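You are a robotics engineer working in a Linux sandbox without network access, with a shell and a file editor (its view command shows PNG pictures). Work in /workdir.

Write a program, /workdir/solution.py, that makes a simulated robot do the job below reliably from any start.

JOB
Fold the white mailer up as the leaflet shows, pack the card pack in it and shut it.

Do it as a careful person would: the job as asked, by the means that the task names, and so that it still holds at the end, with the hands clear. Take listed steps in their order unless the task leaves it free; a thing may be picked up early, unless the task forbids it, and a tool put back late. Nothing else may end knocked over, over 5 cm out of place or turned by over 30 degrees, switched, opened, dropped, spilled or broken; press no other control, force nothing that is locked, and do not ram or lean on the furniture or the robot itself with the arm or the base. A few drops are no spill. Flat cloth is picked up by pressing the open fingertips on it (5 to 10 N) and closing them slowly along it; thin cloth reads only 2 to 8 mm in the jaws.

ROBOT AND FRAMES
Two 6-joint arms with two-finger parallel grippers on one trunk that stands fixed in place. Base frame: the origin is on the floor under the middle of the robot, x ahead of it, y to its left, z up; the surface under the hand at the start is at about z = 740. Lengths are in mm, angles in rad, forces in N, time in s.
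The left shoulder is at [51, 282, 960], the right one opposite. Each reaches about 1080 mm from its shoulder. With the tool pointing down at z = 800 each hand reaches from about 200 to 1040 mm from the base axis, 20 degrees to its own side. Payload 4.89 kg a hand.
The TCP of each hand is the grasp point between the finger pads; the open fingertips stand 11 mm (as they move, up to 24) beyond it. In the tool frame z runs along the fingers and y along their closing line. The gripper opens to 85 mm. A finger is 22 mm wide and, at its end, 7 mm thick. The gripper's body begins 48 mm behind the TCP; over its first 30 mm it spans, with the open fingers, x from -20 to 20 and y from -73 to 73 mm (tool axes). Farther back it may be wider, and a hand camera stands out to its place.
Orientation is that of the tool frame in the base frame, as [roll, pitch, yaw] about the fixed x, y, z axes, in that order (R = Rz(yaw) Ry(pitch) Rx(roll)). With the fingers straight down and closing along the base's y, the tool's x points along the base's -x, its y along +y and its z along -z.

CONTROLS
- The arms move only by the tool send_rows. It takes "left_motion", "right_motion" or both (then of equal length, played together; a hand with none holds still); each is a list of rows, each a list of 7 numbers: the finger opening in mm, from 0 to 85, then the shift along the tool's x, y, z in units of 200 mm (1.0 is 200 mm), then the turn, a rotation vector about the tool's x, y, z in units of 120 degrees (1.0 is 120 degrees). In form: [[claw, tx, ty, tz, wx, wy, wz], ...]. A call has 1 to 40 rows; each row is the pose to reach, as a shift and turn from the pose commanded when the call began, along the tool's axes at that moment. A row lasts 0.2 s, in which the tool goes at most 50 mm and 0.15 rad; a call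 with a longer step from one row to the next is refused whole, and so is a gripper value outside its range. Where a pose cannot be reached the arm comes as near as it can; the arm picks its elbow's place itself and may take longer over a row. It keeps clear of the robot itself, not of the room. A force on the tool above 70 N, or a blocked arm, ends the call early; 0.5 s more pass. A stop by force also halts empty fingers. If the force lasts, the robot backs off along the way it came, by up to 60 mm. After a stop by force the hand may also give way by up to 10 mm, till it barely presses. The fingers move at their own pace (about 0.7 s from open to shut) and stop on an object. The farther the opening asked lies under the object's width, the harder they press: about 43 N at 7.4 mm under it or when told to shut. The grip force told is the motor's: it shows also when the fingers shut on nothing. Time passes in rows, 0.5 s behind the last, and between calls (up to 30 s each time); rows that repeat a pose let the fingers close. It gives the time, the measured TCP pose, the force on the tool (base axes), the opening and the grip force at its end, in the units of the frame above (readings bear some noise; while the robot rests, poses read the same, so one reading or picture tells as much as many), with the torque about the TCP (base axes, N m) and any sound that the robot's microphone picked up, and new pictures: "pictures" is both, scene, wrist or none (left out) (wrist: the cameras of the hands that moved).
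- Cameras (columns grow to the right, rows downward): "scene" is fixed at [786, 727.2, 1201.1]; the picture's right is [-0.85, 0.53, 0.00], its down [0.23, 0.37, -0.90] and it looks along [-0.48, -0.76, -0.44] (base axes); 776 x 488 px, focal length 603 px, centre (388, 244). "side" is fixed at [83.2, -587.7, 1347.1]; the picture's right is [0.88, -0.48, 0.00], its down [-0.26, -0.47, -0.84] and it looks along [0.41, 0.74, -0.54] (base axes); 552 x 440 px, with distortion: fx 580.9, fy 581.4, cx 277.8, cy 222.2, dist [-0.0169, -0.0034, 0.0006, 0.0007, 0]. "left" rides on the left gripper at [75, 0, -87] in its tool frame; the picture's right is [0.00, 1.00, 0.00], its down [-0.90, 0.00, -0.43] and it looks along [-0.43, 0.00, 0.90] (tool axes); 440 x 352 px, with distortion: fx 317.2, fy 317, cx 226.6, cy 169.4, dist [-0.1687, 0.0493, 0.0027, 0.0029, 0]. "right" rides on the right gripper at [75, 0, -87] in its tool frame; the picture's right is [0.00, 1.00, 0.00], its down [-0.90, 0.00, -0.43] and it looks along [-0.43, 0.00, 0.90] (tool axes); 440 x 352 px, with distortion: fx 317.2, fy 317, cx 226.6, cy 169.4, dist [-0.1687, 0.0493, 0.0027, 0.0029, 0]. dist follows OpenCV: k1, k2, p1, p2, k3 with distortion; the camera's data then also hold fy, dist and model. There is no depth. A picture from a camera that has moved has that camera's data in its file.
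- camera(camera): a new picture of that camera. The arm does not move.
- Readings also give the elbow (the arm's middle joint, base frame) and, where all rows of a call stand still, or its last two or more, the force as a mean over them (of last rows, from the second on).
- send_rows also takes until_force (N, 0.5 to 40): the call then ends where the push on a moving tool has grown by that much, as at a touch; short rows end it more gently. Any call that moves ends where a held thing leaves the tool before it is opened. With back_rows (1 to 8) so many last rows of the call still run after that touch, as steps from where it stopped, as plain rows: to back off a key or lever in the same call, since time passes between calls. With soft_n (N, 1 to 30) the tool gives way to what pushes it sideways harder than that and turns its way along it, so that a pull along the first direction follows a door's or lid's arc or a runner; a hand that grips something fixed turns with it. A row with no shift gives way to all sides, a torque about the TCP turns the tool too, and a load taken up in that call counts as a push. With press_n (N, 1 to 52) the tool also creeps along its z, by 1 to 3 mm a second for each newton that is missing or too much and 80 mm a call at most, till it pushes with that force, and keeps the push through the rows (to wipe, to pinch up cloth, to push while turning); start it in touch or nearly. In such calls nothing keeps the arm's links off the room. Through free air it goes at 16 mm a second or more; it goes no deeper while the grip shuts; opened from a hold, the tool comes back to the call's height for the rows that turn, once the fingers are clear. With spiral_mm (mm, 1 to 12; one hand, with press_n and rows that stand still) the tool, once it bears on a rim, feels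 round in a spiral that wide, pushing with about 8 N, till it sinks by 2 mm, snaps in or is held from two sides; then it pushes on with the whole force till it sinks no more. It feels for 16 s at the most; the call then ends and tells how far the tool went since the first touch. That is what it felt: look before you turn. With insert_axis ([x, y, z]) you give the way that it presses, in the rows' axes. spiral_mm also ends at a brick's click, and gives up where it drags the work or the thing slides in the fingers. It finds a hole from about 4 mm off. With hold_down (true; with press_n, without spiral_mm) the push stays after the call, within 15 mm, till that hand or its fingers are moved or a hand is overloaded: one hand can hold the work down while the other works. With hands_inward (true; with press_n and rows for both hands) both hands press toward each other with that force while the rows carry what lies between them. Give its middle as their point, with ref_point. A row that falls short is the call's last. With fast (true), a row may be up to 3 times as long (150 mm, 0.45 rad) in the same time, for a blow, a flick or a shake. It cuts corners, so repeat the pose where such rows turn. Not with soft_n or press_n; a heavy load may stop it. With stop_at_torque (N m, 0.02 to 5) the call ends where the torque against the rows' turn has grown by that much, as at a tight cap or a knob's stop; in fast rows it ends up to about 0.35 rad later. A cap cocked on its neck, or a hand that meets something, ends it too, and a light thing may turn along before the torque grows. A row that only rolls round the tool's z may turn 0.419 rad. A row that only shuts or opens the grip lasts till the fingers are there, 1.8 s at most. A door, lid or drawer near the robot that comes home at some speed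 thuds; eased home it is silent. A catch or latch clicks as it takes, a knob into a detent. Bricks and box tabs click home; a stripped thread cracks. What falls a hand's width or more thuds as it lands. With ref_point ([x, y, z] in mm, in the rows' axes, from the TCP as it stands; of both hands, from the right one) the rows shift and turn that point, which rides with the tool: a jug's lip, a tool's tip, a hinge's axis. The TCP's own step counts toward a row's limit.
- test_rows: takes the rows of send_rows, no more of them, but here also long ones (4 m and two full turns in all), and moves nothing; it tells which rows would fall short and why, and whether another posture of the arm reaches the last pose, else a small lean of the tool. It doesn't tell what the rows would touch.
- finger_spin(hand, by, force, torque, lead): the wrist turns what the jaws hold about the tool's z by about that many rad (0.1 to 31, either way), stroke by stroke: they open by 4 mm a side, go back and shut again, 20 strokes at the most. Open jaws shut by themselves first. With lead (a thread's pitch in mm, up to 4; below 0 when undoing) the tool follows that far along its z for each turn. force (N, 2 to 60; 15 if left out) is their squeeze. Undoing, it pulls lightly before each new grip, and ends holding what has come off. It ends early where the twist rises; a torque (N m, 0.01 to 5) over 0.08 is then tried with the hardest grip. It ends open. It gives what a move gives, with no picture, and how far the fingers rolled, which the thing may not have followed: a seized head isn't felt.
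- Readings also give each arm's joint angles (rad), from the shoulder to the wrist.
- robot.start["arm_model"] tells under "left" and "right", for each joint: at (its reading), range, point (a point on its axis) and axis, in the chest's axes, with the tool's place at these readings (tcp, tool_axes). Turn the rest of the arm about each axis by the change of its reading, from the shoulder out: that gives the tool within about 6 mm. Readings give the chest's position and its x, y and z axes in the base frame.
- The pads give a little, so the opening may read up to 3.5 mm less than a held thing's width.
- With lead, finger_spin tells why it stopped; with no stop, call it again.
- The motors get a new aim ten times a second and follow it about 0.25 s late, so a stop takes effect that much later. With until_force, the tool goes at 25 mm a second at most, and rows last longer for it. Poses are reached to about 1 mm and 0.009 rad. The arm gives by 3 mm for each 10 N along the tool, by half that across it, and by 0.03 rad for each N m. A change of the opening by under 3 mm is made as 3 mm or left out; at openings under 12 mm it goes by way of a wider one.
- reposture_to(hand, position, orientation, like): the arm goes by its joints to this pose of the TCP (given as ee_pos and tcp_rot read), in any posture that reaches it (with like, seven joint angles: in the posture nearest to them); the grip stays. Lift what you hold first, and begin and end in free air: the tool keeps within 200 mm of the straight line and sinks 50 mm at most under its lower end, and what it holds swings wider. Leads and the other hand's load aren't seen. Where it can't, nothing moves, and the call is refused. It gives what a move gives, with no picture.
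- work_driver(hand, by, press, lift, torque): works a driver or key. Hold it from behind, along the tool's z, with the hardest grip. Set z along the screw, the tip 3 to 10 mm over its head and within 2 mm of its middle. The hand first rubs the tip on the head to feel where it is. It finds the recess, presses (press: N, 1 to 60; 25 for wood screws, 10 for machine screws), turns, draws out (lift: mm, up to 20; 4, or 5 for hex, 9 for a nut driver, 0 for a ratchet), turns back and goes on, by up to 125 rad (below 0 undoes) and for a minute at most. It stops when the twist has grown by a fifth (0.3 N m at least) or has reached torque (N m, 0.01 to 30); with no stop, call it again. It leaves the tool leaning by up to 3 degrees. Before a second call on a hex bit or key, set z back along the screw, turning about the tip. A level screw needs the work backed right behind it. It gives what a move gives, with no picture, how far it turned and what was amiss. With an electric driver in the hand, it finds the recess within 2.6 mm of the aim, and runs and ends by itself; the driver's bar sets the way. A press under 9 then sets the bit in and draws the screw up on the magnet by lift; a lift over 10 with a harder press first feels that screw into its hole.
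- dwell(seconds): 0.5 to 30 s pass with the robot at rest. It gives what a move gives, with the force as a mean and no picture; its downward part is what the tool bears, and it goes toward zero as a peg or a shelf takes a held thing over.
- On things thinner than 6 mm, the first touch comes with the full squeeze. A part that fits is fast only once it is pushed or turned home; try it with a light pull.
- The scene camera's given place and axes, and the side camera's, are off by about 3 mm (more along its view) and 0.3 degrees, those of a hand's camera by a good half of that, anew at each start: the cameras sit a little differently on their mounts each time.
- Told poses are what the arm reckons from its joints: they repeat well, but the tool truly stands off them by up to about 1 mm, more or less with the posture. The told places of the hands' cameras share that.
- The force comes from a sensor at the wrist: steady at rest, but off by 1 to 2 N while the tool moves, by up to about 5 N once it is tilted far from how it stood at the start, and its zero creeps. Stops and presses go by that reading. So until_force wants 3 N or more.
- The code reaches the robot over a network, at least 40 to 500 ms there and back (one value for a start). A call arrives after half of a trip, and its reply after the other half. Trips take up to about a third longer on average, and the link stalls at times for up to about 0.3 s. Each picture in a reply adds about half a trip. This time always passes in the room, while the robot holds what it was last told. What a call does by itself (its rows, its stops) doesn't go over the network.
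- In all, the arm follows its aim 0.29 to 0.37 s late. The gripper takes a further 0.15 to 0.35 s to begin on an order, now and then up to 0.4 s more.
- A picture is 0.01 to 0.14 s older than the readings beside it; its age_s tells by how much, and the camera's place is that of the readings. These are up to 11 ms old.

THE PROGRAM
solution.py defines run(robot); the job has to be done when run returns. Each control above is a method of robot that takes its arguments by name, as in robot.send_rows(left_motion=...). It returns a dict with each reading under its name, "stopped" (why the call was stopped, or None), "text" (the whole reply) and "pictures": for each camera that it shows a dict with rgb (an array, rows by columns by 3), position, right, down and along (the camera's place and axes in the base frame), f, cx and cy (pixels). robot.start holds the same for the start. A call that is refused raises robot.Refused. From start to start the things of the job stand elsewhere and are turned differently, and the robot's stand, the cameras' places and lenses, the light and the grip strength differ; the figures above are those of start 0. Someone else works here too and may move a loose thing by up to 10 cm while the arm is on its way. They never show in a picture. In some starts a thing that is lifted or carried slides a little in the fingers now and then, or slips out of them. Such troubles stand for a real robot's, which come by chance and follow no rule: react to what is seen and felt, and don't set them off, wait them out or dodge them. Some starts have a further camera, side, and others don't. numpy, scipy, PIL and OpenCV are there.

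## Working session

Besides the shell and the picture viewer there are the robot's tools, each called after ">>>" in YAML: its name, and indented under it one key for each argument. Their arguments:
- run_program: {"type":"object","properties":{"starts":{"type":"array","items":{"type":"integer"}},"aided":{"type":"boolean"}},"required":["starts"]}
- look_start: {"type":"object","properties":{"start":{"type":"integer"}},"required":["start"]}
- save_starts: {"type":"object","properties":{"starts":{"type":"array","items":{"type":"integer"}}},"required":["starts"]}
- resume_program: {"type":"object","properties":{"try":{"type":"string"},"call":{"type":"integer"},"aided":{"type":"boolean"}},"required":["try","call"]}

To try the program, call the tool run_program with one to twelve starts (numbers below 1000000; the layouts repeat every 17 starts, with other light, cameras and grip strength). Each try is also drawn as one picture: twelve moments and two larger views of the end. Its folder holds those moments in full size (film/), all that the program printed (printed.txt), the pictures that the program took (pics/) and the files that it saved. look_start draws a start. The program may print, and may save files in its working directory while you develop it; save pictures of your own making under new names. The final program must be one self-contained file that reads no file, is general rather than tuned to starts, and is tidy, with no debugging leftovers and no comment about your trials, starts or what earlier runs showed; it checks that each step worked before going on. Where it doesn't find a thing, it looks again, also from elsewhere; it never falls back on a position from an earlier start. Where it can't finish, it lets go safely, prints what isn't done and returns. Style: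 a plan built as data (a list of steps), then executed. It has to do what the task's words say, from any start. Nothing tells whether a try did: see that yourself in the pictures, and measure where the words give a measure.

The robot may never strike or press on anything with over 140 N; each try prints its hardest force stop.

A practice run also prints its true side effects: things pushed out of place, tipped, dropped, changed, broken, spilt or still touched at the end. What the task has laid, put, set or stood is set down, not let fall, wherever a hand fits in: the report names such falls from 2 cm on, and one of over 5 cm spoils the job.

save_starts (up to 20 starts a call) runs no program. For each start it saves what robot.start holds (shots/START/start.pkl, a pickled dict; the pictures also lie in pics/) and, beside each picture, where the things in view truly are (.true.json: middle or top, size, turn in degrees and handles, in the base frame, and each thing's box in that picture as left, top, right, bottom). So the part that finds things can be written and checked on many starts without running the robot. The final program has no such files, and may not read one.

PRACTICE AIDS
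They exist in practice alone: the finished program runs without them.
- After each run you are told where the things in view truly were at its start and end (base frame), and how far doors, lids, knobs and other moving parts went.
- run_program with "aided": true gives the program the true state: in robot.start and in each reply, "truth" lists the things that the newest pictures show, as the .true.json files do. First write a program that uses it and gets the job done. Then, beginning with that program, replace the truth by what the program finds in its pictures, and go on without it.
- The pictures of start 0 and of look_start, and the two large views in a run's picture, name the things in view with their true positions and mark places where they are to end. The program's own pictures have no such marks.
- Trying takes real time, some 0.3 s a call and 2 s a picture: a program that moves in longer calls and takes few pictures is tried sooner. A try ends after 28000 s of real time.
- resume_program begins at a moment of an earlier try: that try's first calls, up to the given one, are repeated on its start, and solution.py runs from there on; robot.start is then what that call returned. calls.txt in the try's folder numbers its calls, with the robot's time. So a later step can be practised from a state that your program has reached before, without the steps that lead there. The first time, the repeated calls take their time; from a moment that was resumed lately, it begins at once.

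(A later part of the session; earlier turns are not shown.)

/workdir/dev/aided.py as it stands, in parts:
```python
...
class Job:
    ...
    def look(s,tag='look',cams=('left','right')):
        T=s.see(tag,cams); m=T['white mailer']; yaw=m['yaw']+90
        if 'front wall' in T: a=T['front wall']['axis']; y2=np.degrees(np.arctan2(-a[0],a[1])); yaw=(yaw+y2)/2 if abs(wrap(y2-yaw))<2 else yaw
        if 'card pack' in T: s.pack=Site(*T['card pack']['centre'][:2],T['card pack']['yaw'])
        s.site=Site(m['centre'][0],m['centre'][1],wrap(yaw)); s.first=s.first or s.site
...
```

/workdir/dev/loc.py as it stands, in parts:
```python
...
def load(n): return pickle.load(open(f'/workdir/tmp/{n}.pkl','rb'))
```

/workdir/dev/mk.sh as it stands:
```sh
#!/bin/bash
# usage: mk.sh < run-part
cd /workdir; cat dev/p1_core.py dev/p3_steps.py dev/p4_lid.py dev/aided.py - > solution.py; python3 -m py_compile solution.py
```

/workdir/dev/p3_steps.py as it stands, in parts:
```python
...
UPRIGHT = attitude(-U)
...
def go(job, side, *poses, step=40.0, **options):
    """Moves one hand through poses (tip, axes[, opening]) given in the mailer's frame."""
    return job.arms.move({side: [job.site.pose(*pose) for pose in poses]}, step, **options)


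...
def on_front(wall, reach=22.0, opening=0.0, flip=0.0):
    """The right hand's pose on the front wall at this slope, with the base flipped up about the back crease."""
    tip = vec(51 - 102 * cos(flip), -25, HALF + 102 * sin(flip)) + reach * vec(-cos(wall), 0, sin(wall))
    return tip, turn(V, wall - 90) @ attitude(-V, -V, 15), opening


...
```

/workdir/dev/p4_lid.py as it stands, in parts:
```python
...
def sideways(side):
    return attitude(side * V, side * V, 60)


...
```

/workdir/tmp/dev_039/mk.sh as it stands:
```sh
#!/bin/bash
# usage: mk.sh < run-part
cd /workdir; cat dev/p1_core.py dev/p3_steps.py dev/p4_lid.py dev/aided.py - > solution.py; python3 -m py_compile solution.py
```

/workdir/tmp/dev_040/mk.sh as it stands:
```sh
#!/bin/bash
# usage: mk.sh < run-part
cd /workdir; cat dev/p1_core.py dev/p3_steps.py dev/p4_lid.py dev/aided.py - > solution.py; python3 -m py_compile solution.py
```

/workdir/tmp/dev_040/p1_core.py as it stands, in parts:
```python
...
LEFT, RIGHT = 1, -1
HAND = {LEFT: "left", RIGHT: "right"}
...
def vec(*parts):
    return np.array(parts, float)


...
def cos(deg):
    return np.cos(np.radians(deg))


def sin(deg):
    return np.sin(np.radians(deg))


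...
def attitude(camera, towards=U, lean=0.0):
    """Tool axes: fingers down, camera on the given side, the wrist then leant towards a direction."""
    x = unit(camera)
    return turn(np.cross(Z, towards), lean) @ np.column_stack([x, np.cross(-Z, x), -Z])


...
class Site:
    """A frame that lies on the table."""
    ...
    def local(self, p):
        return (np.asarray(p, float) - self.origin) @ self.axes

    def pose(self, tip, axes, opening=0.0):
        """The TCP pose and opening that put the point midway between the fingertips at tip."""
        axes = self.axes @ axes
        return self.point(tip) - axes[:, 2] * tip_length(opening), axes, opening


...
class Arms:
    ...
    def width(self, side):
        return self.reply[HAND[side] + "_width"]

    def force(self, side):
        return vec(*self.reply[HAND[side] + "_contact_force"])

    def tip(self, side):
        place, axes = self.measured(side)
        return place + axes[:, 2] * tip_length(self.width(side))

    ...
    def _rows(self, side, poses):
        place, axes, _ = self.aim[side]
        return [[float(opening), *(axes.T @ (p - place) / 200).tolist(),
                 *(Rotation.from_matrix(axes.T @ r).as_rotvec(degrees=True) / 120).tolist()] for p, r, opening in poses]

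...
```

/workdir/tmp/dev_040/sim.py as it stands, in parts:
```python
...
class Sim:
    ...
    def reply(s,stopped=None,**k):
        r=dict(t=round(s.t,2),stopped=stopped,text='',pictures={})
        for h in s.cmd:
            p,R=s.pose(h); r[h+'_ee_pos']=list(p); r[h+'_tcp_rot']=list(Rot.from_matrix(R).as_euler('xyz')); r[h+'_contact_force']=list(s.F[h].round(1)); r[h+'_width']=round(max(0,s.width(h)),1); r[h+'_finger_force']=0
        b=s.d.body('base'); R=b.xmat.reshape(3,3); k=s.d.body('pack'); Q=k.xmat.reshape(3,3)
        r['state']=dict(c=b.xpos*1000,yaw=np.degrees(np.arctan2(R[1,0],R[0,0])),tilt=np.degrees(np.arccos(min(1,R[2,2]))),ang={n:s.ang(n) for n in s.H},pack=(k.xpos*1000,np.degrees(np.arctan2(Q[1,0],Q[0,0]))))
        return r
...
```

>>> run_program:
  starts: [14,3]
  aided: true

```text
start 14: the program ran to its end; ended at 148 s after 60 calls; force stops 0; side effects: card mailer left inner is still touched; picture: runs/041_start14/film.png
truly, at the start (base frame, mm): white mailer middle [371.0, 117.0, 741.0], turned -30.0 degrees; card pack middle [386.0, -132.0, 752.0], turned -51.0 degrees; white mailer inside top [373.0, 121.0, 742.0], turned -30.0 degrees; mailer leaflet middle [748.0, 193.0, 873.0], turned -101.0 degrees; white mailer right inner wall middle [511.0, 38.0, 741.0], turned to 0.0 degrees (shut 90.0, open 0.0); white mailer right front ear middle [427.0, 2.0, 741.0], turned to -0.0 degrees (shut 90.0, open 0.0); white mailer tuck flap middle [480.0, 307.0, 741.0], turned to -0.0 degrees (shut 90.0, open 0.0); white mailer right wall top middle [489.0, 50.0, 741.0], turned to -0.0 degrees (shut 90.0, open 0.0); white mailer right outer wall middle [467.0, 63.0, 741.0], turned to -0.0 degrees (shut 90.0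, open 0.0); white mailer right lid wing middle [528.0, 201.0, 741.0], turned to 0.0 degrees (shut 90.0, open 0.0); white mailer lid middle [445.0, 246.0, 741.0], turned to -0.0 degrees (shut 90.0, open 0.0); white mailer right back ear middle [499.0, 128.0, 741.0], turned to 0.0 degrees (shut 90.0, open 0.0); white mailer front wall middle [335.0, 53.0, 741.0], turned to 0.0 degrees (shut 90.0, open 0.0); white mailer left lid wing middle [364.0, 294.0, 741.0], turned to 0.0 degrees (shut 90.0, open 0.0); white mailer back wall middle [408.0, 182.0, 741.0], turned to -0.0 degrees (shut 90.0, open 0.0)
truly, at the end (base frame, mm): white mailer middle [344.0, 161.0, 741.0], turned -90.0 degrees; card pack middle [386.0, -132.0, 752.0], turned -51.0 degrees; white mailer inside top [348.0, 161.0, 742.0], turned -90.0 degrees; white mailer left inner wall middle [343.0, 321.0, 741.0], turned to 0.1 degrees (shut 90.0, open 0.0); white mailer left wall top middle [343.0, 296.0, 741.0], turned to -0.1 degrees (shut 90.0, open 0.0); white mailer left outer wall middle [344.0, 270.0, 741.0], turned to -0.0 degrees (shut 90.0, open 0.0); white mailer left back ear middle [400.0, 266.0, 762.0], turned to 0.1 degrees (shut 90.0, open 0.0); white mailer left front ear middle [276.0, 265.0, 755.0], turned to -1.1 degrees (shut 90.0, open 0.0); white mailer left lid wing middle [420.0, 256.0, 837.0], turned to 0.6 degrees (shut 90.0, open 0.0); white mailer back wall middle [401.0, 161.0, 764.0], turned to 75.0 degrees (shut 90.0, open 0.0); white mailer front wall middle [276.0, 160.0, 756.0], turned to 40.6 degrees (shut 90.0, open 0.0); white mailer lid middle [420.0, 161.0, 835.0], turned to -0.1 degrees (shut 90.0, open 0.0); white mailer right lid wing middle [422.0, 67.0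, 837.0], turned to 0.2 degrees (shut 90.0, open 0.0); white mailer tuck flap middle [438.0, 161.0, 902.0], turned to 0.6 degrees (shut 90.0, open 0.0); white mailer right front ear middle [277.0, 55.0, 755.0], turned to -0.0 degrees (shut 90.0, open 0.0); white mailer right outer wall middle [345.0, 51.0, 741.0], turned to 0.7 degrees (shut 90.0, open 0.0)
truly, parts that move: white mailer right inner wall turns from 90 (shut) to 0 (open) degrees: 0 at the start, 0 to 0 on the way, -0 at the end; white mailer right front ear turns from 90 (shut) to 0 (open) degrees: -0 at the start, -0 to -0 on the way, -0 at the end; white mailer tuck flap turns from 90 (shut) to 0 (open) degrees: -0 at the start, -0 to 0.6 on the way, 0.6 at the end; white mailer right wall top turns from 90 (shut) to 0 (open) degrees: -0 at the start, -0 to -0 on the way, -0 at the end; white mailer right outer wall turns from 90 (shut) to 0 (open) degrees: -0 at the start, -3.8 to 0.8 on the way, 0.7 at the end; white mailer right lid wing turns from 90 (shut) to 0 (open) degrees: 0 at the start, 0 to 0.2 on the way, 0.2 at the end; white mailer lid turns from 90 (shut) to 0 (open) degrees: -0 at the start, -0.1 to 7 on the way, -0.1 at the end; white mailer right back ear turns from 90 (shut) to 0 (open) degrees: 0 at the start, 0 to 0.1 on the way, 0 at the end
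[1 survey] t=3 [371.0, 117.0, 741.0] 60.0  F [-2 -1  1] [ 0  0 -1] w 85.2 85.2
[2 survey] t=7 [371.0, 117.0, 741.0] 60.0  F [-1  0  0] [0 0 0] w 85.2 85.2
[3 make_room] t=7 [371.0, 117.0, 741.0] 60.0  F [-1  0  0] [0 0 0] w 85.2 85.2
[4 confirm] t=20 [371.0, 117.0, 741.0] 60.0  F [-6 -2 33] [0 0 0] w 51.1 85.2
[5 start_front] t=55 [372.0, 118.0, 741.0] 61.0 F=56 F [-1  0 -1] [0 0 0] w 85.2 85.2
[6 carry] t=78 [341.0, 161.0, 741.0] 0.0 F=56 F [-1  0  0] [0 0 0] w 85.2 85.2
[7 confirm] t=89 [341.0, 161.0, 741.0] 0.0  F [-9 -2 30] [ 0  0 -1] w 0.0 85.2
reach 17.921836430476333
[8 over] t=117 [438.0, 161.0, 771.0] 0.0 F=-21 B=145 Lid=7 lfe=-13 lbe=-2 lO=-4 rO=-4 F [-8 -3 30] [ 9  5 12] w 0.0 1.9
[9 crease_back] t=138 [344.0, 161.0, 741.0] 0.0 F=41 F [-1  0 -1] [ 0 -1  0] w 85.2 84.7
TROUBLE crease_walls something is in the hand's way
[10 trouble] t=148 [345.0, 161.0, 741.0] 0.0 F=41 B=75 F [-6  2  9] [0 0 0] w 52.1 84.7

start 3: the program ran to its end; ended at 42 s after 23 calls; force stops 0; side effects: card mailer is still touched; picture: runs/041_start3/film.png
truly, at the start (base frame, mm): white mailer middle [320.0, 139.0, 741.0], turned -95.0 degrees; card pack middle [418.0, -101.0, 752.0], turned -20.0 degrees; white mailer inside top [324.0, 139.0, 742.0], turned -95.0 degrees; white mailer right lid wing middle [460.0, 31.0, 741.0], turned to 0.0 degrees (shut 90.0, open 0.0); white mailer right back ear middle [383.0, 28.0, 741.0], turned to 0.0 degrees (shut 90.0, open 0.0); white mailer left lid wing middle [478.0, 220.0, 741.0], turned to 0.0 degrees (shut 90.0, open 0.0); white mailer tuck flap middle [537.0, 119.0, 741.0], turned to -0.0 degrees (shut 90.0, open 0.0); white mailer left back ear middle [402.0, 237.0, 741.0], turned to 0.0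 degrees (shut 90.0, open 0.0); white mailer left inner wall middle [335.0, 299.0, 741.0], turned to 0.0 degrees (shut 90.0, open 0.0); white mailer left wall top middle [332.0, 274.0, 741.0], turned to -0.0 degrees (shut 90.0, open 0.0); mailer leaflet middle [717.0, 219.0, 873.0], turned -81.0 degrees; white mailer lid middle [467.0, 126.0, 741.0], turned to -0.0 degrees (shut 90.0, open 0.0); white mailer left outer wall middle [330.0, 248.0, 741.0], turned to -0.0 degrees (shut 90.0, open 0.0); white mailer right inner wall middle [305.0, -21.0, 741.0], turned to 0.0 degrees (shut 90.0, open 0.0); white mailer right wall top middle [307.0, 5.0, 741.0], turned to -0.0 degrees (shut 90.0, open 0.0); white mailer right outer wall middle [310.0, 30.0, 741.0], turned to -0.0 degrees (shut 90.0, open 0.0)
truly, at the end (base frame, mm): white mailer middle [333.0, 140.0, 741.0], turned -96.0 degrees; card pack middle [418.0, -101.0, 752.0], turned -20.0 degrees; white mailer inside top [337.0, 139.0, 742.0], turned -96.0 degrees; white mailer left outer wall middle [344.0, 249.0, 741.0], turned to 0.1 degrees (shut 90.0, open 0.0); white mailer left back ear middle [416.0, 237.0, 741.0], turned to 0.1 degrees (shut 90.0, open 0.0); white mailer front wall middle [259.0, 147.0, 741.0], turned to 0.1 degrees (shut 90.0, open 0.0); white mailer back wall middle [407.0, 132.0, 741.0], turned to 0.1 degrees (shut 90.0, open 0.0); white mailer left wall top middle [347.0, 274.0, 741.0], turned to -0.0 degrees (shut 90.0, open 0.0); white mailer right front ear middle [250.0, 43.0, 741.0], turned to 0.0 degrees (shut 90.0, open 0.0); white mailer left front ear middle [271.0, 252.0, 741.0], turned to 0.0 degrees (shut 90.0, open 0.0); white mailer left inner wall middle [350.0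, 299.0, 741.0], turned to -0.0 degrees (shut 90.0, open 0.0); white mailer left lid wing middle [492.0, 218.0, 741.0], turned to 0.0 degrees (shut 90.0, open 0.0); white mailer lid middle [480.0, 125.0, 741.0], turned to -0.0 degrees (shut 90.0, open 0.0); white mailer right outer wall middle [322.0, 31.0, 741.0], turned to 0.0 degrees (shut 90.0, open 0.0); white mailer right wall top middle [319.0, 5.0, 741.0], turned to -0.0 degrees (shut 90.0, open 0.0); white mailer right back ear middle [395.0, 28.0, 741.0], turned to 0.0 degrees (shut 90.0, open 0.0)
truly, parts that move: white mailer right lid wing turns from 90 (shut) to 0 (open) degrees: 0 at the start, 0 to 0 on the way, 0 at the end; white mailer right back ear turns from 90 (shut) to 0 (open) degrees: 0 at the start, 0 to 0 on the way, 0 at the end; white mailer left lid wing turns from 90 (shut) to 0 (open) degrees: 0 at the start, 0 to 0 on the way, 0 at the end; white mailer tuck flap turns from 90 (shut) to 0 (open) degrees: -0 at the start, -0 to -0 on the way, -0 at the end; white mailer left back ear turns from 90 (shut) to 0 (open) degrees: 0 at the start, 0 to 0.1 on the way, 0.1 at the end; white mailer left inner wall turns from 90 (shut) to 0 (open) degrees: 0 at the start, 0 to 0 on the way, -0 at the end; white mailer left wall top turns from 90 (shut) to 0 (open) degrees: -0 at the start, -0 to -0 on the way, -0 at the end; white mailer lid turns from 90 (shut) to 0 (open) degrees: -0 at the start, -0 to -0 on the way, -0 at the end
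[1 survey] t=3 [320.0, 139.0, 741.0] -5.0  F [-1  1  0] [ 1 -1  1] w 85.2 85.2
[2 survey] t=7 [320.0, 139.0, 741.0] -5.0  F [2 0 0] [1 0 0] w 85.2 85.2
[3 pressed] t=18 [320.0, 139.0, 741.0] -5.0  F [1 1 6] [ 0  0 -1] w 50.4 85.2
[4 slid] t=20 [333.0, 140.0, 741.0] -6.0  F [-1  1  6] [ 0  0 -1] w 50.8 85.2
[5 make_room] t=28 [333.0, 140.0, 741.0] -6.0  F [ 1  0 -1] [0 0 0] w 85.2 85.2
[6 confirm] t=39 [333.0, 140.0, 741.0] -6.0  F [-2  1 36] [ 1  0 -1] w 50.8 85.2
TROUBLE start_front a pose is out of reach
[7 trouble] t=42 [333.0, 140.0, 741.0] -6.0  F [-2  1 36] [0 0 0] w 51.2 0.0 right hand out of reach, approached as far as the arm can: row 8 (row 8: the arm would meet the robot's body;
```

View /workdir/runs/041_start14/n10_trouble.png

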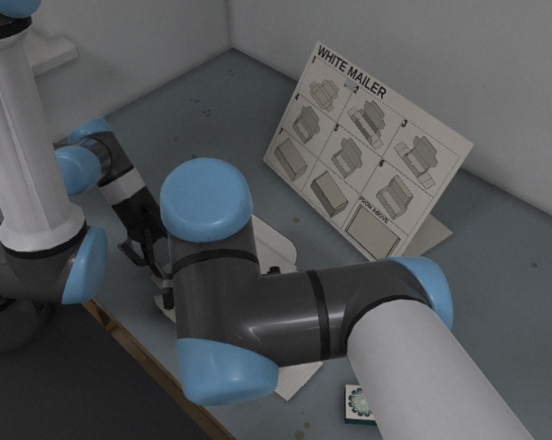

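```bash
cd /workdir; tail -5 runs/041_start14/calls.txt; python3 - <<'E'
import pickle,cv2,numpy as np
d=pickle.load(open('runs/041_start14/d10_trouble.pkl','rb')); print(d['reply']['text'])
d=pickle.load(open('runs/041_start3/d07_trouble.pkl','rb')); print(d['reply']['text'])
T=[cv2.imread(f'runs/041_start14/{n}.png') for n in('n01_survey','n02_survey','n05_start_front','n09_crease_back')]
cv2.imwrite('tmp/a.png',np.vstack([np.hstack(T[:2]),np.hstack(T[2:])]))
E
```

```text
56 138.7 s camera
57 139.0 s camera
58 144.8 s send_rows
59 147.7 s send_rows
60 147.9 s camera
t: 147.7
left_ee_pos: [343.6, 330.1, 764.9]
left_tcp_rot: [-3.14, -0.691, -1.578]
left_contact_force: [-6.1, 2.4, 9.4]
left_torque: [-0.07, -0.29, 0.36]
left_width: 52.1
left_finger_force: 3.5
left_joint angles: [-0.7, 0.176, 0.0, 2.717, 2.402, 1.065, 0.735]
left_elbow: [121.1, 462.9, 1378.0]
right_ee_pos: [255.7, 49.6, 1005.7]
right_tcp_rot: [3.14, 0.255, -2.304]
right_contact_force: [0.2, -0.4, 0.4]
right_torque: [0.05, 0.01, 0.02]
right_width: 84.7
right_finger_force: 0.0
right_joint angles: [0.918, -0.044, 0.0, 2.063, 2.272, 1.59, 0.079]
right_elbow: [43.0, -431.0, 1385.1]
left joints allow a turn about the tool's z of: [3.665, -2.269]
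chest position: [-0.4, -0.0, 959.9]
chest axes: [[1.0, 0.0, 0.0002], [0.0, 1.0, 0.0], [-0.0002, 0.0, 1.0]]
stopped in row 9 (left hand): the force on the tool changed by as much as was asked; the commanded pose now lies on the row's line, as far along as the tool got
t: 41.9
left_ee_pos: [359.2, 195.0, 764.4]
left_tcp_rot: [3.14, -0.621, -1.827]
left_contact_force: [-1.5, 0.7, 35.5]
left_still pressing with: 35
left_torque: [-0.31, 0.4, -0.09]
left_width: 51.2
left_finger_force: 9.0
left_joint angles: [-0.138, 0.295, 0.0, 2.588, 2.613, 1.004, 1.098]
left_elbow: [183.9, 429.9, 1367.0]
right_ee_pos: [217.7, 116.3, 802.6]
right_tcp_rot: [3.141, 0.0, -1.672]
right_contact_force: [0.5, -0.1, 0.0]
right_torque: [0.04, 0.05, -0.01]
right_width: 0.0
right_finger_force: 32.0
right_joint angles: [1.042, 0.456, 0.0, 1.974, 2.429, 1.571, -0.428]
right_elbow: [148.0, -255.0, 1341.9]
right hand out of reach, approached as far as the arm can: row 8 (row 8: the arm would meet the robot's body; short by 31.0 mm and 0.0 rad)
right joints allow a turn about the tool's z of: [3.491, -2.618]
chest position: [-0.4, -0.2, 959.9]
chest axes: [[1.0, 0.0, 0.0005], [0.0, 1.0, 0.0002], [-0.0005, -0.0002, 1.0]]
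```

View /workdir/tmp/a.png

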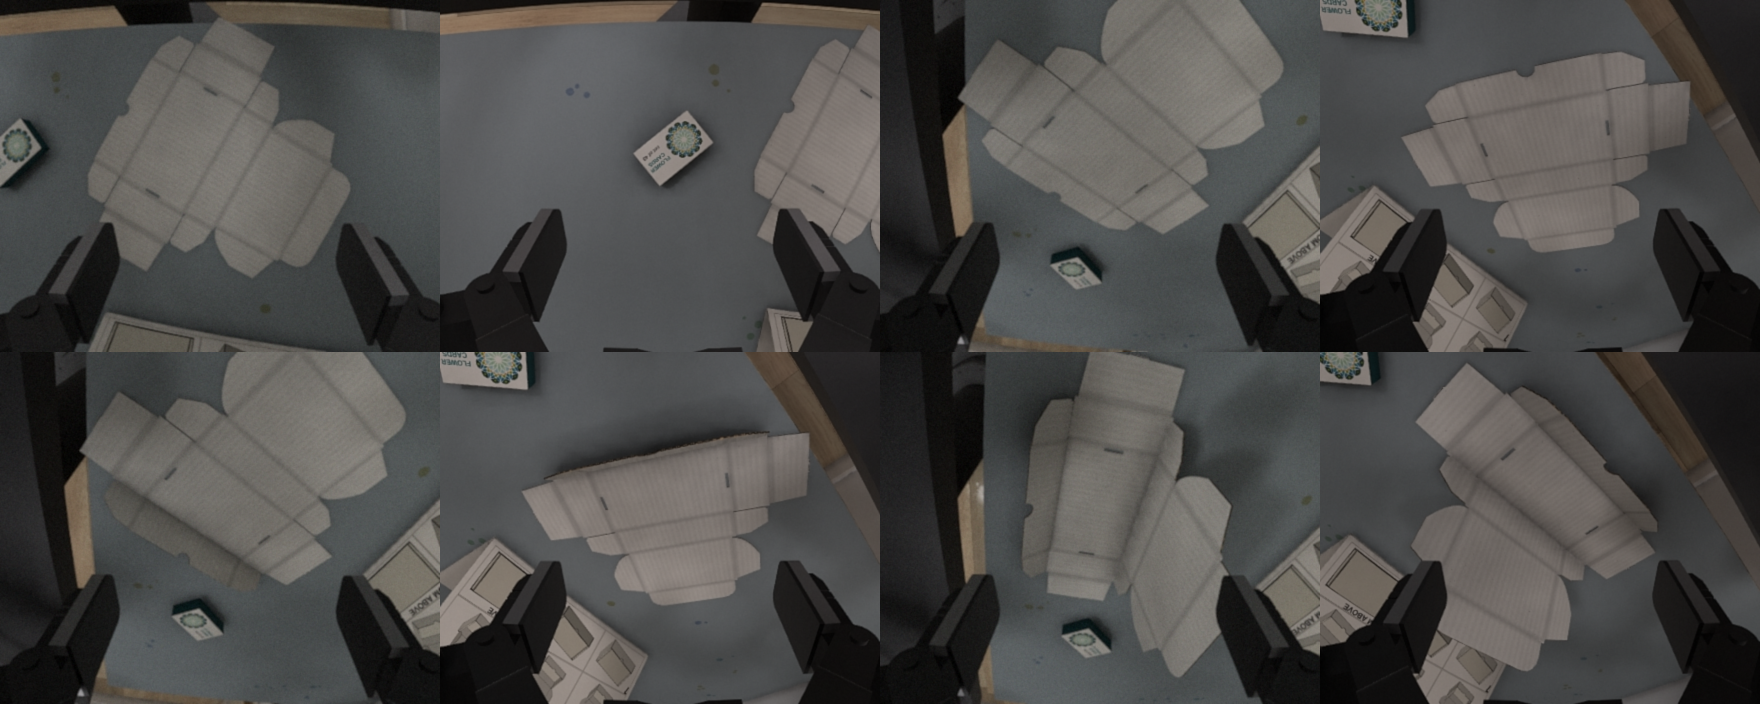

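```bash
cd /workdir; dev/mk.sh <<'E'
def run(robot):
    job=Job(robot); job.look(); A=job.arms
    def test(side,site,pose):
        r=robot.test_rows(**{HAND[side]+'_motion':A._rows(side,[site.pose(pose[0]+100*Z,*pose[1:]),site.pose(*pose)])}); return r['text'][:150].replace('\n',' ')
    for name,ax,op in(('lift',attitude(-V),0),('swing',UPRIGHT,0)):
        for x in(240,232,226,220,210,200):
            print(name,x,test(RIGHT,Site(x,110,0),(vec(0,0,0),ax,op)))
    for x in (345,335,325,315,305):
        print('take',x,test(RIGHT,Site(x,140,0),on_front(70,opening=50)))
        print('holdfL',x,test(LEFT,Site(x,140,0),(vec(-51.3,42,17),attitude(V,V,22),34)))
        print('earL',x,test(LEFT,Site(x,140,0),(vec(-80,118,15),attitude(-U,V,43),0)))
        print('earR',x,test(RIGHT,Site(x,140,0),(vec(-80,-118,15),attitude(-U,-V,43),0)))
    axes=attitude(-V,V,40); tip=vec(0,156,12)
    go(job,LEFT,(tip+100*Z,axes,60),(tip+45*Z,axes,60))
    for h in (45,35,25,15,10,5,0,-2):
        go(job,LEFT,(tip+h*Z,axes,60),step=5); print(h,job.site.local(A.tip(LEFT)).round(1),A.force(LEFT),A.width(LEFT),A.reply['left_joint angles'])
E
```

```text
(no output)
```

>>> resume_program:
  try: "041_start14"
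  call: 57
  aided: true

```text
start 14: the program ran to its end; ended at 163 s after 43 calls; force stops 0; side effects: none; picture: runs/042_start14/film.png
truly, at the start (base frame, mm): white mailer middle [371.0, 117.0, 741.0], turned -30.0 degrees; card pack middle [386.0, -132.0, 752.0], turned -51.0 degrees; white mailer inside top [373.0, 121.0, 742.0], turned -30.0 degrees; mailer leaflet middle [748.0, 193.0, 873.0], turned -101.0 degrees; white mailer right inner wall middle [511.0, 38.0, 741.0], turned to 0.0 degrees (shut 90.0, open 0.0); white mailer right front ear middle [427.0, 2.0, 741.0], turned to -0.0 degrees (shut 90.0, open 0.0); white mailer tuck flap middle [480.0, 307.0, 741.0], turned to -0.0 degrees (shut 90.0, open 0.0); white mailer right wall top middle [489.0, 50.0, 741.0], turned to -0.0 degrees (shut 90.0, open 0.0); white mailer right outer wall middle [467.0, 63.0, 741.0], turned to -0.0 degrees (shut 90.0, open 0.0); white mailer right lid wing middle [528.0, 201.0, 741.0], turned to 0.0 degrees (shut 90.0, open 0.0); white mailer lid middle [445.0, 246.0, 741.0], turned to -0.0 degrees (shut 90.0, open 0.0); white mailer right back ear middle [499.0, 128.0, 741.0], turned to 0.0 degrees (shut 90.0, open 0.0); white mailer front wall middle [335.0, 53.0, 741.0], turned to 0.0 degrees (shut 90.0, open 0.0); white mailer left lid wing middle [364.0, 294.0, 741.0], turned to 0.0 degrees (shut 90.0, open 0.0); white mailer back wall middle [408.0, 182.0, 741.0], turned to -0.0 degrees (shut 90.0, open 0.0)
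truly, at the end (base frame, mm): white mailer middle [344.0, 161.0, 741.0], turned -90.0 degrees; card pack middle [386.0, -132.0, 752.0], turned -51.0 degrees; white mailer inside top [348.0, 161.0, 742.0], turned -90.0 degrees; white mailer left inner wall middle [343.0, 322.0, 742.0], turned to -0.0 degrees (shut 90.0, open 0.0); white mailer left wall top middle [343.0, 296.0, 742.0], turned to -0.0 degrees (shut 90.0, open 0.0); white mailer left outer wall middle [343.0, 271.0, 741.0], turned to 0.8 degrees (shut 90.0, open 0.0); white mailer left back ear middle [400.0, 267.0, 762.0], turned to 0.1 degrees (shut 90.0, open 0.0); white mailer left front ear middle [276.0, 266.0, 755.0], turned to -1.1 degrees (shut 90.0, open 0.0); white mailer left lid wing middle [420.0, 256.0, 837.0], turned to 0.6 degrees (shut 90.0, open 0.0); white mailer back wall middle [401.0, 161.0, 764.0], turned to 75.0 degrees (shut 90.0, open 0.0); white mailer front wall middle [275.0, 161.0, 756.0], turned to 40.7 degrees (shut 90.0, open 0.0); white mailer lid middle [420.0, 161.0, 835.0], turned to -0.0 degrees (shut 90.0, open 0.0); white mailer tuck flap middle [438.0, 161.0, 902.0], turned to 0.6 degrees (shut 90.0, open 0.0); white mailer right lid wing middle [421.0, 67.0, 837.0], turned to 0.2 degrees (shut 90.0, open 0.0); white mailer right front ear middle [277.0, 56.0, 755.0], turned to -0.0 degrees (shut 90.0, open 0.0); white mailer right outer wall middle [345.0, 52.0, 741.0], turned to 0.7 degrees (shut 90.0, open 0.0)
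truly, parts that move: white mailer right inner wall turns from 90 (shut) to 0 (open) degrees: 0 at the start, 0 to 0 on the way, -0 at the end; white mailer right front ear turns from 90 (shut) to 0 (open) degrees: -0 at the start, -0 to -0 on the way, -0 at the end; white mailer tuck flap turns from 90 (shut) to 0 (open) degrees: -0 at the start, -0 to 0.6 on the way, 0.6 at the end; white mailer right wall top turns from 90 (shut) to 0 (open) degrees: -0 at the start, -0 to -0 on the way, -0 at the end; white mailer right outer wall turns from 90 (shut) to 0 (open) degrees: -0 at the start, -3.8 to 0.8 on the way, 0.7 at the end; white mailer right lid wing turns from 90 (shut) to 0 (open) degrees: 0 at the start, 0 to 0.2 on the way, 0.2 at the end; white mailer lid turns from 90 (shut) to 0 (open) degrees: -0 at the start, -0.1 to 7 on the way, -0 at the end; white mailer right back ear turns from 90 (shut) to 0 (open) degrees: 0 at the start, 0 to 0.1 on the way, 0 at the end
 posture of the arm reaches t
earR 345 every row is in reach
take 335 every row is in reach
holdfL 335 left hand would fall short: row 2 (row 2: the arm would meet the robot's body; short by 43.0 mm and 0.0 rad; no clear posture reaches the last pose fr
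earL 335 left hand would fall short: row 1, 2 (row 1: the arm would meet the robot's body; short by 53.0 mm and 0.541 rad; another posture of the arm reaches t
earR 335 every row is in reach
take 325 every row is in reach
holdfL 325 left hand would fall short: row 2 (row 2: the arm would meet the robot's body; short by 58.0 mm and 0.0 rad; no clear posture reaches the last pose fr
earL 325 left hand would fall short: row 1, 2 (row 1: the arm would meet the robot's body; short by 59.0 mm and 0.576 rad; no clear posture reaches the last po
earR 325 every row is in reach
take 315 every row is in reach
holdfL 315 left hand would fall short: row 2 (row 2: the arm would meet the robot's body; short by 70.0 mm and 0.0 rad; another posture of the arm reaches the la
earL 315 left hand would fall short: row 1, 2 (row 1: the arm would meet the robot's body; short by 65.0 mm and 0.611 rad; no clear posture reaches the last po
earR 315 every row is in reach
take 305 right hand would fall short: row 2 (row 2: the arm would meet the robot's body; short by 16.0 mm and 0.0 rad; no clear posture reaches the last pose f
holdfL 305 left hand would fall short: row 2 (row 2: the arm would meet the robot's body; short by 78.0 mm and 0.0 rad; another posture of the arm reaches the la
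earL 305 left hand would fall short: row 1, 2 (row 1: the arm would meet the robot's body; short by 72.0 mm and 0.646 rad; no clear posture reaches the last po
earR 305 every row is in reach
45 [-1.000e-01  1.552e+02  5.720e+01] [-3.2 -0.5 -0.5] 60.5 [-0.702, -0.059, 0.0, 2.677, 2.122, 1.056, 0.733]
35 [  0.2 155.3  47. ] [-3.2 -0.6 -1. ] 60.5 [-0.702, -0.01, 0.0, 2.688, 2.178, 1.056, 0.731]
25 [-1.000e-01  1.553e+02  3.720e+01] [-3.2 -0.4 -0.6] 60.5 [-0.702, 0.038, 0.0, 2.698, 2.238, 1.056, 0.731]
15 [  0.4 155.5  27.5] [-3.7 -0.5 -0.4] 60.5 [-0.702, 0.089, 0.0, 2.705, 2.295, 1.056, 0.731]
10 [  0.3 155.5  22.3] [-3.5 -0.5 -0.2] 60.5 [-0.702, 0.115, 0.0, 2.709, 2.327, 1.056, 0.731]
5 [  0.3 154.6  17.2] [-3.3 -0.5 -0.4] 60.5 [-0.7, 0.143, 0.0, 2.714, 2.36, 1.054, 0.735]
0 [ -0.  154.4  12.1] [-3.5 -0.5 -0.2] 60.5 [-0.7, 0.171, 0.0, 2.717, 2.389, 1.054, 0.735]
-2 [  0.2 155.5  10.4] [-3.2 -0.7 -0.7] 60.5 [-0.702, 0.182, 0.0, 2.717, 2.4, 1.056, 0.731]
```

```bash
cd /workdir; cut -c1-170 runs/042_start14/printed.txt | head -20; python3 - <<'E'
import pickle,json
s=pickle.load(open('shots/14/start.pkl','rb'))
print(json.dumps(s['arm_model'],default=lambda a:list(a))[:2500])
for i in range(17):
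    s=pickle.load(open(f'shots/{i}/start.pkl','rb')); print(i,s['chest position'],s['left_elbow'],s['arm_model']['left']['joints'][0] if 'joints' in s['arm_model']['left'] else '')
E
```

```text
[1 look] t=139 [344.0, 161.0, 741.0] 0.0 F=41 F [-1  0 -1] [ 0 -1 -1] w 85.2 84.7
lift 240 every row is in reach
lift 232 every row is in reach
lift 226 right hand would fall short: row 2 (row 2: the arm would meet the robot's body; short by 7.0 mm and 0.0 rad; no clear posture reaches the last pose fr
lift 220 right hand would fall short: row 2 (row 2: the arm would meet the robot's body; short by 36.0 mm and 0.0 rad; no clear posture reaches the last pose f
lift 210 right hand would fall short: row 2 (row 2: the arm would meet the robot's body; short by 48.0 mm and 0.0 rad; no clear posture reaches the last pose f
lift 200 right hand would fall short: row 2 (row 2: the arm would meet the robot's body; short by 48.0 mm and 0.0 rad; no clear posture reaches the last pose f
swing 240 every row is in reach
swing 232 every row is in reach
swing 226 every row is in reach
swing 220 every row is in reach
swing 210 every row is in reach
swing 200 every row is in reach
take 345 every row is in reach
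holdfL 345 left hand would fall short: row 2 (row 2: the arm would meet the robot's body; short by 17.0 mm and 0.0 rad; no clear posture reaches the last pose fr
earL 345 left hand would fall short: row 1, 2 (row 1: the arm would meet the robot's body; short by 48.0 mm and 0.489 rad; another posture of the arm reaches t
earR 345 every row is in reach
take 335 every row is in reach
holdfL 335 left hand would fall short: row 2 (row 2: the arm would meet the robot's body; short by 43.0 mm and 0.0 rad; no clear posture reaches the last pose fr
earL 335 left hand would fall short: row 1, 2 (row 1: the arm would meet the robot's body; short by 53.0 mm and 0.541 rad; another posture of the arm reaches t
{"left": {"at": [-0.14399, 0.19478, 0.0, 1.53781, 1.73259, 1.57097, -0.14382], "range": [[-2.96706, 2.96706], [-1.65806, 1.95477], [0.0, 0.0], [0.03491, 2.86234], [-1.15192, 4.76475], [-2.96706, 2.96706], [-3.05433, 3.05433]], "point": [[60.0, 420.0, 0.0], [79.8, 283.4, 0.0], [79.8, 283.4, 0.0], [142.4, 424.9, 417.0], [525.3, 480.4, 353.8], [543.5, 354.7, 353.8], [642.5, 369.0, 253.8]], "axis": [[0.0, 0.0, -1.0], [-0.1434, 0.9897, 0.0], [0.0, 0.0, 0.0], [-0.1434, 0.9897, 0.0], [0.1434, -0.9897, 0.0], [0.9897, 0.1434, 0.0], [0.0001, -0.0002, 1.0]], "slides": [false, false, false, false, false, false, false], "tcp": [642.5, 369.1, 111.7], "tool_axes": [[-1.0, -0.0001, 0.0001], [-0.0001, 1.0, 0.0002], [-0.0001, 0.0002, -1.0]]}, "right": {"at": [0.31329, 0.16406, 0.0, 1.57952, 1.74428, 1.57097, 0.31433], "range": [[-2.96706, 2.96706], [-1.65806, 1.95477], [0.0, 0.0], [0.03491, 2.86234], [-1.15192, 4.76475], [-2.96706, 2.96706], [-3.05433, 3.05433]], "point": [[60.0, -420.0, 0.0], [17.5, -288.7, 0.0], [17.5, -288.7, 0.0], [123.9, -391.9, 419.3], [491.3, -272.9, 351.9], [452.1, -152.1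, 351.9], [547.3, -121.3, 251.9]], "axis": [[0.0, 0.0, 1.0], [-0.3082, 0.9513, 0.0], [0.0, 0.0, 0.0], [-0.3082, 0.9513, 0.0], [0.3082, -0.9513, 0.0], [-0.9513, -0.3082, -0.0007], [0.0007, 0.0, -1.0]], "slides": [false, false, false, false, false, false, false], "tcp": [547.4, -121.3, 109.9], "tool_axes": [[-1.0, 0.001, -0.0007], [0.001, 1.0, 0.0], [0.0007, 0.0, -1.0]]}}
0 [0.1, -0.1, 960.1] [83.0, 411.0, 1384.0] 
1 [0.2, 0.0, 960.0] [92.9, 426.1, 1384.0] 
2 [-0.1, -0.0, 960.1] [7.0, 390.9, 1381.1] 
3 [0.0, 0.0, 959.9] [-6.1, 396.1, 1379.0] 
4 [0.0, 0.1, 960.1] [123.0, 421.0, 1380.2] 
5 [-0.1, 0.1, 960.1] [44.9, 407.0, 1385.0] 
6 [-0.1, 0.2, 960.1] [178.7, 447.0, 1366.9] 
7 [0.0, 0.0, 960.1] [83.9, 408.1, 1384.1] 
8 [-0.1, 0.1, 960.0] [-22.0, 390.0, 1376.0] 
9 [0.0, 0.1, 959.9] [182.0, 417.9, 1366.9] 
10 [0.2, 0.1, 960.0] [-39.2, 357.0, 1368.0] 
11 [0.0, 0.1, 960.1] [128.1, 440.0, 1379.0] 
12 [-0.1, 0.0, 960.3] [29.1, 402.1, 1384.0] 
13 [0.2, 0.3, 960.0] [35.9, 406.0, 1384.1] 
14 [-0.1, -0.1, 960.0] [141.9, 424.9, 1377.0] 
15 [-0.0, 0.0, 960.0] [214.0, 436.1, 1355.9] 
16 [0.0, -0.0, 960.1] [174.0, 431.0, 1368.9] 
```

```bash
cd /workdir; dev/mk.sh <<'E'
def run(robot):
    job=Job(robot); job.look(); A=job.arms
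    def poses(s):
        ear=attitude(-U,s*V,43); hf=attitude(s*V,s*V,24); roll=attitude(-U,s*V,50); rs=attitude(-s*V,s*V,35); sw=sideways(s)
        return dict(hold=(vec(0,s*156,12),attitude(-s*V,s*V,40),60),hf=(vec(-51,s*42,15),hf,34),hf7=(vec(-51,s*42,20),attitude(s*V,s*V,29),0),
          earA=(vec(-73,s*200,85),ear,0),earB=(vec(-73,s*140,33),ear,0),earC=(vec(-73,s*120,15),ear,0),rs=(vec(-10,s*200,20),rs,0),rsA=(vec(-10,s*200,110),rs,0),
          rollA=(vec(-10,s*197,69),roll,24),rollB=(vec(-10,s*187,29),roll,24),lid=(vec(51,s*58,102)-130*sw[:,2],sw,70),wing=(vec(112,s*98,100),sw,70))
    def test(side,site,pose):
        r=robot.test_rows(**{HAND[side]+'_motion':A._rows(side,[site.pose(pose[0]+60*Z,*pose[1:]),site.pose(*pose)])})['text']
        return None if 'every row' in r else (re.search(r'short by ([\d.]+)',r).group(1) if 'short by' in r else r[:60])
    for x in (380,400,420,440):
        for y in (60,120,180,240):
            print(x,y,{n:t for n,p in poses(LEFT).items() if (t:=test(LEFT,Site(x,y,0),p))})
    for x,y in ((380,60),(400,0),(380,120)):
        print('R',x,y,{n:t for n,p in poses(RIGHT).items() if (t:=test(RIGHT,Site(x,y,0),p))})
E
python3 - <<'E'
import json,numpy as np
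for i in range(17):
    T={}
    for c in ('scene','side','left','right'):
        try: t=json.load(open(f'/workdir/shots/{i}/pics/000_{c}.true.json'))
        except: continue
        t=t if isinstance(t,list) else t['things']; T.update({x['name']:x for x in t})
    l=T['mailer leaflet']; a=np.radians(l['yaw']); d=np.array([np.cos(a),np.sin(a)]); n=np.array([-d[1],d[0]]); f=np.array(l['centre'][:2])-n*97
    print(i,T['white mailer']['centre'][:2],l['centre'],l['size'],l['yaw'],'foot ends',(f+d*l['size'][0]/2).round(),(f-d*l['size'][0]/2).round())
E
```

```text
0 [338.0, 99.0] [710.0, 161.0, 873.0] [420.0, 193.0, 265.0] -94.0 foot ends [599. -42.] [628. 377.]
1 [324.0, 139.0] [713.0, 101.0, 873.0] [420.0, 193.0, 265.0] -99.0 foot ends [584. -91.] [650. 324.]Traceback (most recent call last):
  File "<stdin>", line 8, in <module>
KeyError: 'mailer leaflet'
```

>>> resume_program:
  try: "041_start14"
  call: 57
  aided: true

```text
start 14: the program ran to its end; ended at 196 s after 230 calls; force stops 0; side effects: none; picture: runs/043_start14/film.png
truly, at the start (base frame, mm): white mailer middle [371.0, 117.0, 741.0], turned -30.0 degrees; card pack middle [386.0, -132.0, 752.0], turned -51.0 degrees; white mailer inside top [373.0, 121.0, 742.0], turned -30.0 degrees; mailer leaflet middle [748.0, 193.0, 873.0], turned -101.0 degrees; white mailer right inner wall middle [511.0, 38.0, 741.0], turned to 0.0 degrees (shut 90.0, open 0.0); white mailer right front ear middle [427.0, 2.0, 741.0], turned to -0.0 degrees (shut 90.0, open 0.0); white mailer tuck flap middle [480.0, 307.0, 741.0], turned to -0.0 degrees (shut 90.0, open 0.0); white mailer right wall top middle [489.0, 50.0, 741.0], turned to -0.0 degrees (shut 90.0, open 0.0);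 white mailer right outer wall middle [467.0, 63.0, 741.0], turned to -0.0 degrees (shut 90.0, open 0.0); white mailer right lid wing middle [528.0, 201.0, 741.0], turned to 0.0 degrees (shut 90.0, open 0.0); white mailer lid middle [445.0, 246.0, 741.0], turned to -0.0 degrees (shut 90.0, open 0.0); white mailer right back ear middle [499.0, 128.0, 741.0], turned to 0.0 degrees (shut 90.0, open 0.0); white mailer front wall middle [335.0, 53.0, 741.0], turned to 0.0 degrees (shut 90.0, open 0.0); white mailer left lid wing middle [364.0, 294.0, 741.0], turned to 0.0 degrees (shut 90.0, open 0.0); white mailer back wall middle [408.0, 182.0, 741.0], turned to -0.0 degrees (shut 90.0, open 0.0)
truly, at the end (base frame, mm): white mailer middle [344.0, 161.0, 741.0], turned -90.0 degrees; card pack middle [386.0, -132.0, 752.0], turned -51.0 degrees; white mailer inside top [348.0, 161.0, 742.0], turned -90.0 degrees; white mailer left lid wing middle [420.0, 256.0, 837.0], turned to 0.6 degrees (shut 90.0, open 0.0); white mailer tuck flap middle [438.0, 161.0, 902.0], turned to 0.6 degrees (shut 90.0, open 0.0); white mailer right lid wing middle [421.0, 67.0, 837.0], turned to 0.2 degrees (shut 90.0, open 0.0); white mailer lid middle [420.0, 161.0, 835.0], turned to -0.0 degrees (shut 90.0, open 0.0); white mailer left front ear middle [276.0, 266.0, 755.0], turned to -1.1 degrees (shut 90.0, open 0.0); white mailer left back ear middle [400.0, 267.0, 762.0], turned to 0.1 degrees (shut 90.0, open 0.0); white mailer right front ear middle [277.0, 56.0, 755.0], turned to -0.0 degrees (shut 90.0, open 0.0); white mailer left wall top middle [343.0, 296.0, 742.0], turned to -0.0 degrees (shut 90.0, open 0.0); white mailer left inner wall middle [343.0, 322.0, 742.0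], turned to -0.0 degrees (shut 90.0, open 0.0); white mailer left outer wall middle [343.0, 271.0, 741.0], turned to 0.8 degrees (shut 90.0, open 0.0); white mailer front wall middle [275.0, 161.0, 756.0], turned to 40.7 degrees (shut 90.0, open 0.0); white mailer right outer wall middle [345.0, 52.0, 741.0], turned to 0.7 degrees (shut 90.0, open 0.0); white mailer right wall top middle [345.0, 26.0, 742.0], turned to -0.0 degrees (shut 90.0, open 0.0)
truly, parts that move: white mailer right inner wall turns from 90 (shut) to 0 (open) degrees: 0 at the start, 0 to 0 on the way, 0 at the end; white mailer right front ear turns from 90 (shut) to 0 (open) degrees: -0 at the start, -0 to -0 on the way, -0 at the end; white mailer tuck flap turns from 90 (shut) to 0 (open) degrees: -0 at the start, -0 to 0.6 on the way, 0.6 at the end; white mailer right wall top turns from 90 (shut) to 0 (open) degrees: -0 at the start, -0 to -0 on the way, -0 at the end; white mailer right outer wall turns from 90 (shut) to 0 (open) degrees: -0 at the start, -0 to 0.7 on the way, 0.7 at the end; white mailer right lid wing turns from 90 (shut) to 0 (open) degrees: 0 at the start, 0 to 0.2 on the way, 0.2 at the end; white mailer lid turns from 90 (shut) to 0 (open) degrees: -0 at the start, -0 to -0 on the way, -0 at the end; white mailer right back ear turns from 90 (shut) to 0 (open) degrees: 0 at the start, 0 to 0 on the way, 0 at the end
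[1 look] t=139 [344.0, 161.0, 741.0] 0.0 F=41 F [-1  0 -1] [ 0 -1 -1] w 85.2 84.7
380 60 {'earA': '7.0', 'earB': '53.0', 'earC': '9.0'}
380 120 {'earA': '6.0', 'earB': '17.0', 'earC': '7.0'}
380 180 {'earB': '4.0', 'earC': '6.0'}
380 240 {'hf': '13.0', 'hf7': '11.0'}
400 60 {'earB': '23.0', 'earC': '39.0'}
400 120 {'earC': '27.0'}
400 180 {}
400 240 {}
420 60 {}
420 120 {}
420 180 {}
420 240 {}
440 60 {}
440 120 {}
440 180 {}
440 240 {}
R 380 60 {'earA': '6.0'}
R 400 0 {}
R 380 120 {}
```

```bash
cd /workdir; dev/mk.sh <<'E'
def run(robot):
    job=Job(robot); job.look(); A=job.arms
    axes=attitude(-V,V,40); tip=vec(0,156,12)
    for h,uf,op in ((0,7,60),(0,7,60),(10,7,60),(10,4,60),(0,12,60),(0,7,50),(-8,7,60),(-8,7,50)):
        go(job,LEFT,(tip+100*Z,axes,op),(tip+45*Z,axes,op)); f0=A.force(LEFT); w0=A.width(LEFT)
        r=go(job,LEFT,(tip+h*Z,axes,op),step=5,until_force=uf); print(h,uf,op,f0,w0,'->',r,(A.reply['stopped'] or '')[:22],job.site.local(A.tip(LEFT)).round(1),A.force(LEFT),A.width(LEFT),A.reply['left_finger_force'])
E
```

```text
(no output)
```

>>> resume_program:
  try: "041_start14"
  call: 57
  aided: true

```text
start 14: the program ran to its end; ended at 181 s after 18 calls; force stops 0; side effects: card mailer left inner is still touched; picture: runs/044_start14/film.png
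truly, at the start (base frame, mm): white mailer middle [371.0, 117.0, 741.0], turned -30.0 degrees; card pack middle [386.0, -132.0, 752.0], turned -51.0 degrees; white mailer inside top [373.0, 121.0, 742.0], turned -30.0 degrees; mailer leaflet middle [748.0, 193.0, 873.0], turned -101.0 degrees; white mailer right inner wall middle [511.0, 38.0, 741.0], turned to 0.0 degrees (shut 90.0, open 0.0); white mailer right front ear middle [427.0, 2.0, 741.0], turned to -0.0 degrees (shut 90.0, open 0.0); white mailer tuck flap middle [480.0, 307.0, 741.0], turned to -0.0 degrees (shut 90.0, open 0.0); white mailer right wall top middle [489.0, 50.0, 741.0], turned to -0.0 degrees (shut 90.0, open 0.0); white mailer right outer wall middle [467.0, 63.0, 741.0], turned to -0.0 degrees (shut 90.0, open 0.0); white mailer right lid wing middle [528.0, 201.0, 741.0], turned to 0.0 degrees (shut 90.0, open 0.0); white mailer lid middle [445.0, 246.0, 741.0], turned to -0.0 degrees (shut 90.0, open 0.0); white mailer right back ear middle [499.0, 128.0, 741.0], turned to 0.0 degrees (shut 90.0, open 0.0); white mailer front wall middle [335.0, 53.0, 741.0], turned to 0.0 degrees (shut 90.0, open 0.0); white mailer left lid wing middle [364.0, 294.0, 741.0], turned to 0.0 degrees (shut 90.0, open 0.0); white mailer back wall middle [408.0, 182.0, 741.0], turned to -0.0 degrees (shut 90.0, open 0.0)
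truly, at the end (base frame, mm): white mailer middle [344.0, 161.0, 741.0], turned -90.0 degrees; card pack middle [386.0, -132.0, 752.0], turned -51.0 degrees; white mailer inside top [348.0, 161.0, 742.0], turned -90.0 degrees; white mailer left inner wall middle [343.0, 322.0, 741.0], turned to 0.2 degrees (shut 90.0, open 0.0); white mailer left wall top middle [343.0, 297.0, 741.0], turned to -0.2 degrees (shut 90.0, open 0.0); white mailer left outer wall middle [344.0, 271.0, 741.0], turned to -0.0 degrees (shut 90.0, open 0.0); white mailer left back ear middle [400.0, 267.0, 762.0], turned to 0.1 degrees (shut 90.0, open 0.0); white mailer left front ear middle [276.0, 266.0, 755.0], turned to -1.1 degrees (shut 90.0, open 0.0); white mailer left lid wing middle [420.0, 256.0, 837.0], turned to 0.6 degrees (shut 90.0, open 0.0); white mailer back wall middle [401.0, 162.0, 764.0], turned to 75.0 degrees (shut 90.0, open 0.0); white mailer front wall middle [275.0, 161.0, 756.0], turned to 40.7 degrees (shut 90.0, open 0.0); white mailer lid middle [420.0, 162.0, 835.0], turned to -0.0 degrees (shut 90.0, open 0.0); white mailer right lid wing middle [421.0, 67.0, 837.0], turned to 0.2 degrees (shut 90.0, open 0.0); white mailer tuck flap middle [438.0, 161.0, 902.0], turned to 0.6 degrees (shut 90.0, open 0.0); white mailer right front ear middle [277.0, 56.0, 755.0], turned to -0.0 degrees (shut 90.0, open 0.0); white mailer right outer wall middle [345.0, 52.0, 741.0], turned to 0.7 degrees (shut 90.0, open 0.0)
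truly, parts that move: white mailer right inner wall turns from 90 (shut) to 0 (open) degrees: 0 at the start, 0 to 0 on the way, 0 at the end; white mailer right front ear turns from 90 (shut) to 0 (open) degrees: -0 at the start, -0 to -0 on the way, -0 at the end; white mailer tuck flap turns from 90 (shut) to 0 (open) degrees: -0 at the start, -0 to 0.6 on the way, 0.6 at the end; white mailer right wall top turns from 90 (shut) to 0 (open) degrees: -0 at the start, -0 to -0 on the way, -0 at the end; white mailer right outer wall turns from 90 (shut) to 0 (open) degrees: -0 at the start, -0 to 0.7 on the way, 0.7 at the end; white mailer right lid wing turns from 90 (shut) to 0 (open) degrees: 0 at the start, 0 to 0.2 on the way, 0.2 at the end; white mailer lid turns from 90 (shut) to 0 (open) degrees: -0 at the start, -0 to -0 on the way, -0 at the end; white mailer right back ear turns from 90 (shut) to 0 (open) degrees: 0 at the start, 0 to 0 on the way, 0 at the end
[1 look] t=139 [344.0, 161.0, 741.0] 0.0 F=41 F [-1  0 -1] [ 0 -1 -1] w 85.2 84.7
0 7 60 [-3.4 -0.4 -0.1] 60.5 -> False  [  0.8 154.9  12.6] [-2.9 -0.4 -0.7] 60.5 0.1
0 7 60 [-3.1 -0.4 -0.8] 60.5 -> False  [  0.9 154.6  12. ] [-3.8 -0.2 -0.7] 60.5 0.1
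10 7 60 [-3.6  0.2 -0.6] 60.5 -> False  [  0.7 154.4  21.9] [-3.6 -0.4 -0.6] 60.5 0.0
10 4 60 [-3.8 -0.7 -0.3] 60.5 -> False  [  0.5 155.   22. ] [-3.1  0.4 -0.9] 60.5 0.1
0 12 60 [-3.5 -0.5 -0.5] 60.5 -> False  [  0.8 154.4  12.6] [-3.3 -0.2 -0.5] 60.5 0.0
0 7 50 [-3.1 -0.2 -0.7] 50.4 -> False  [  0.6 155.   12.3] [-3.4  0.   0. ] 50.4 0.1
-8 7 60 [-3.4  0.  -0.6] 60.5 -> True stopped in row 11 (lef [  1.1 155.1   8.8] [-3.   0.   1.3] 60.5 0.4
-8 7 50 [-3.5 -0.6 -0.4] 50.4 -> True stopped in row 11 (lef [1.000e-01 1.561e+02 8.600e+00] [-2.7 -0.3  1. ] 50.4 0.6
```

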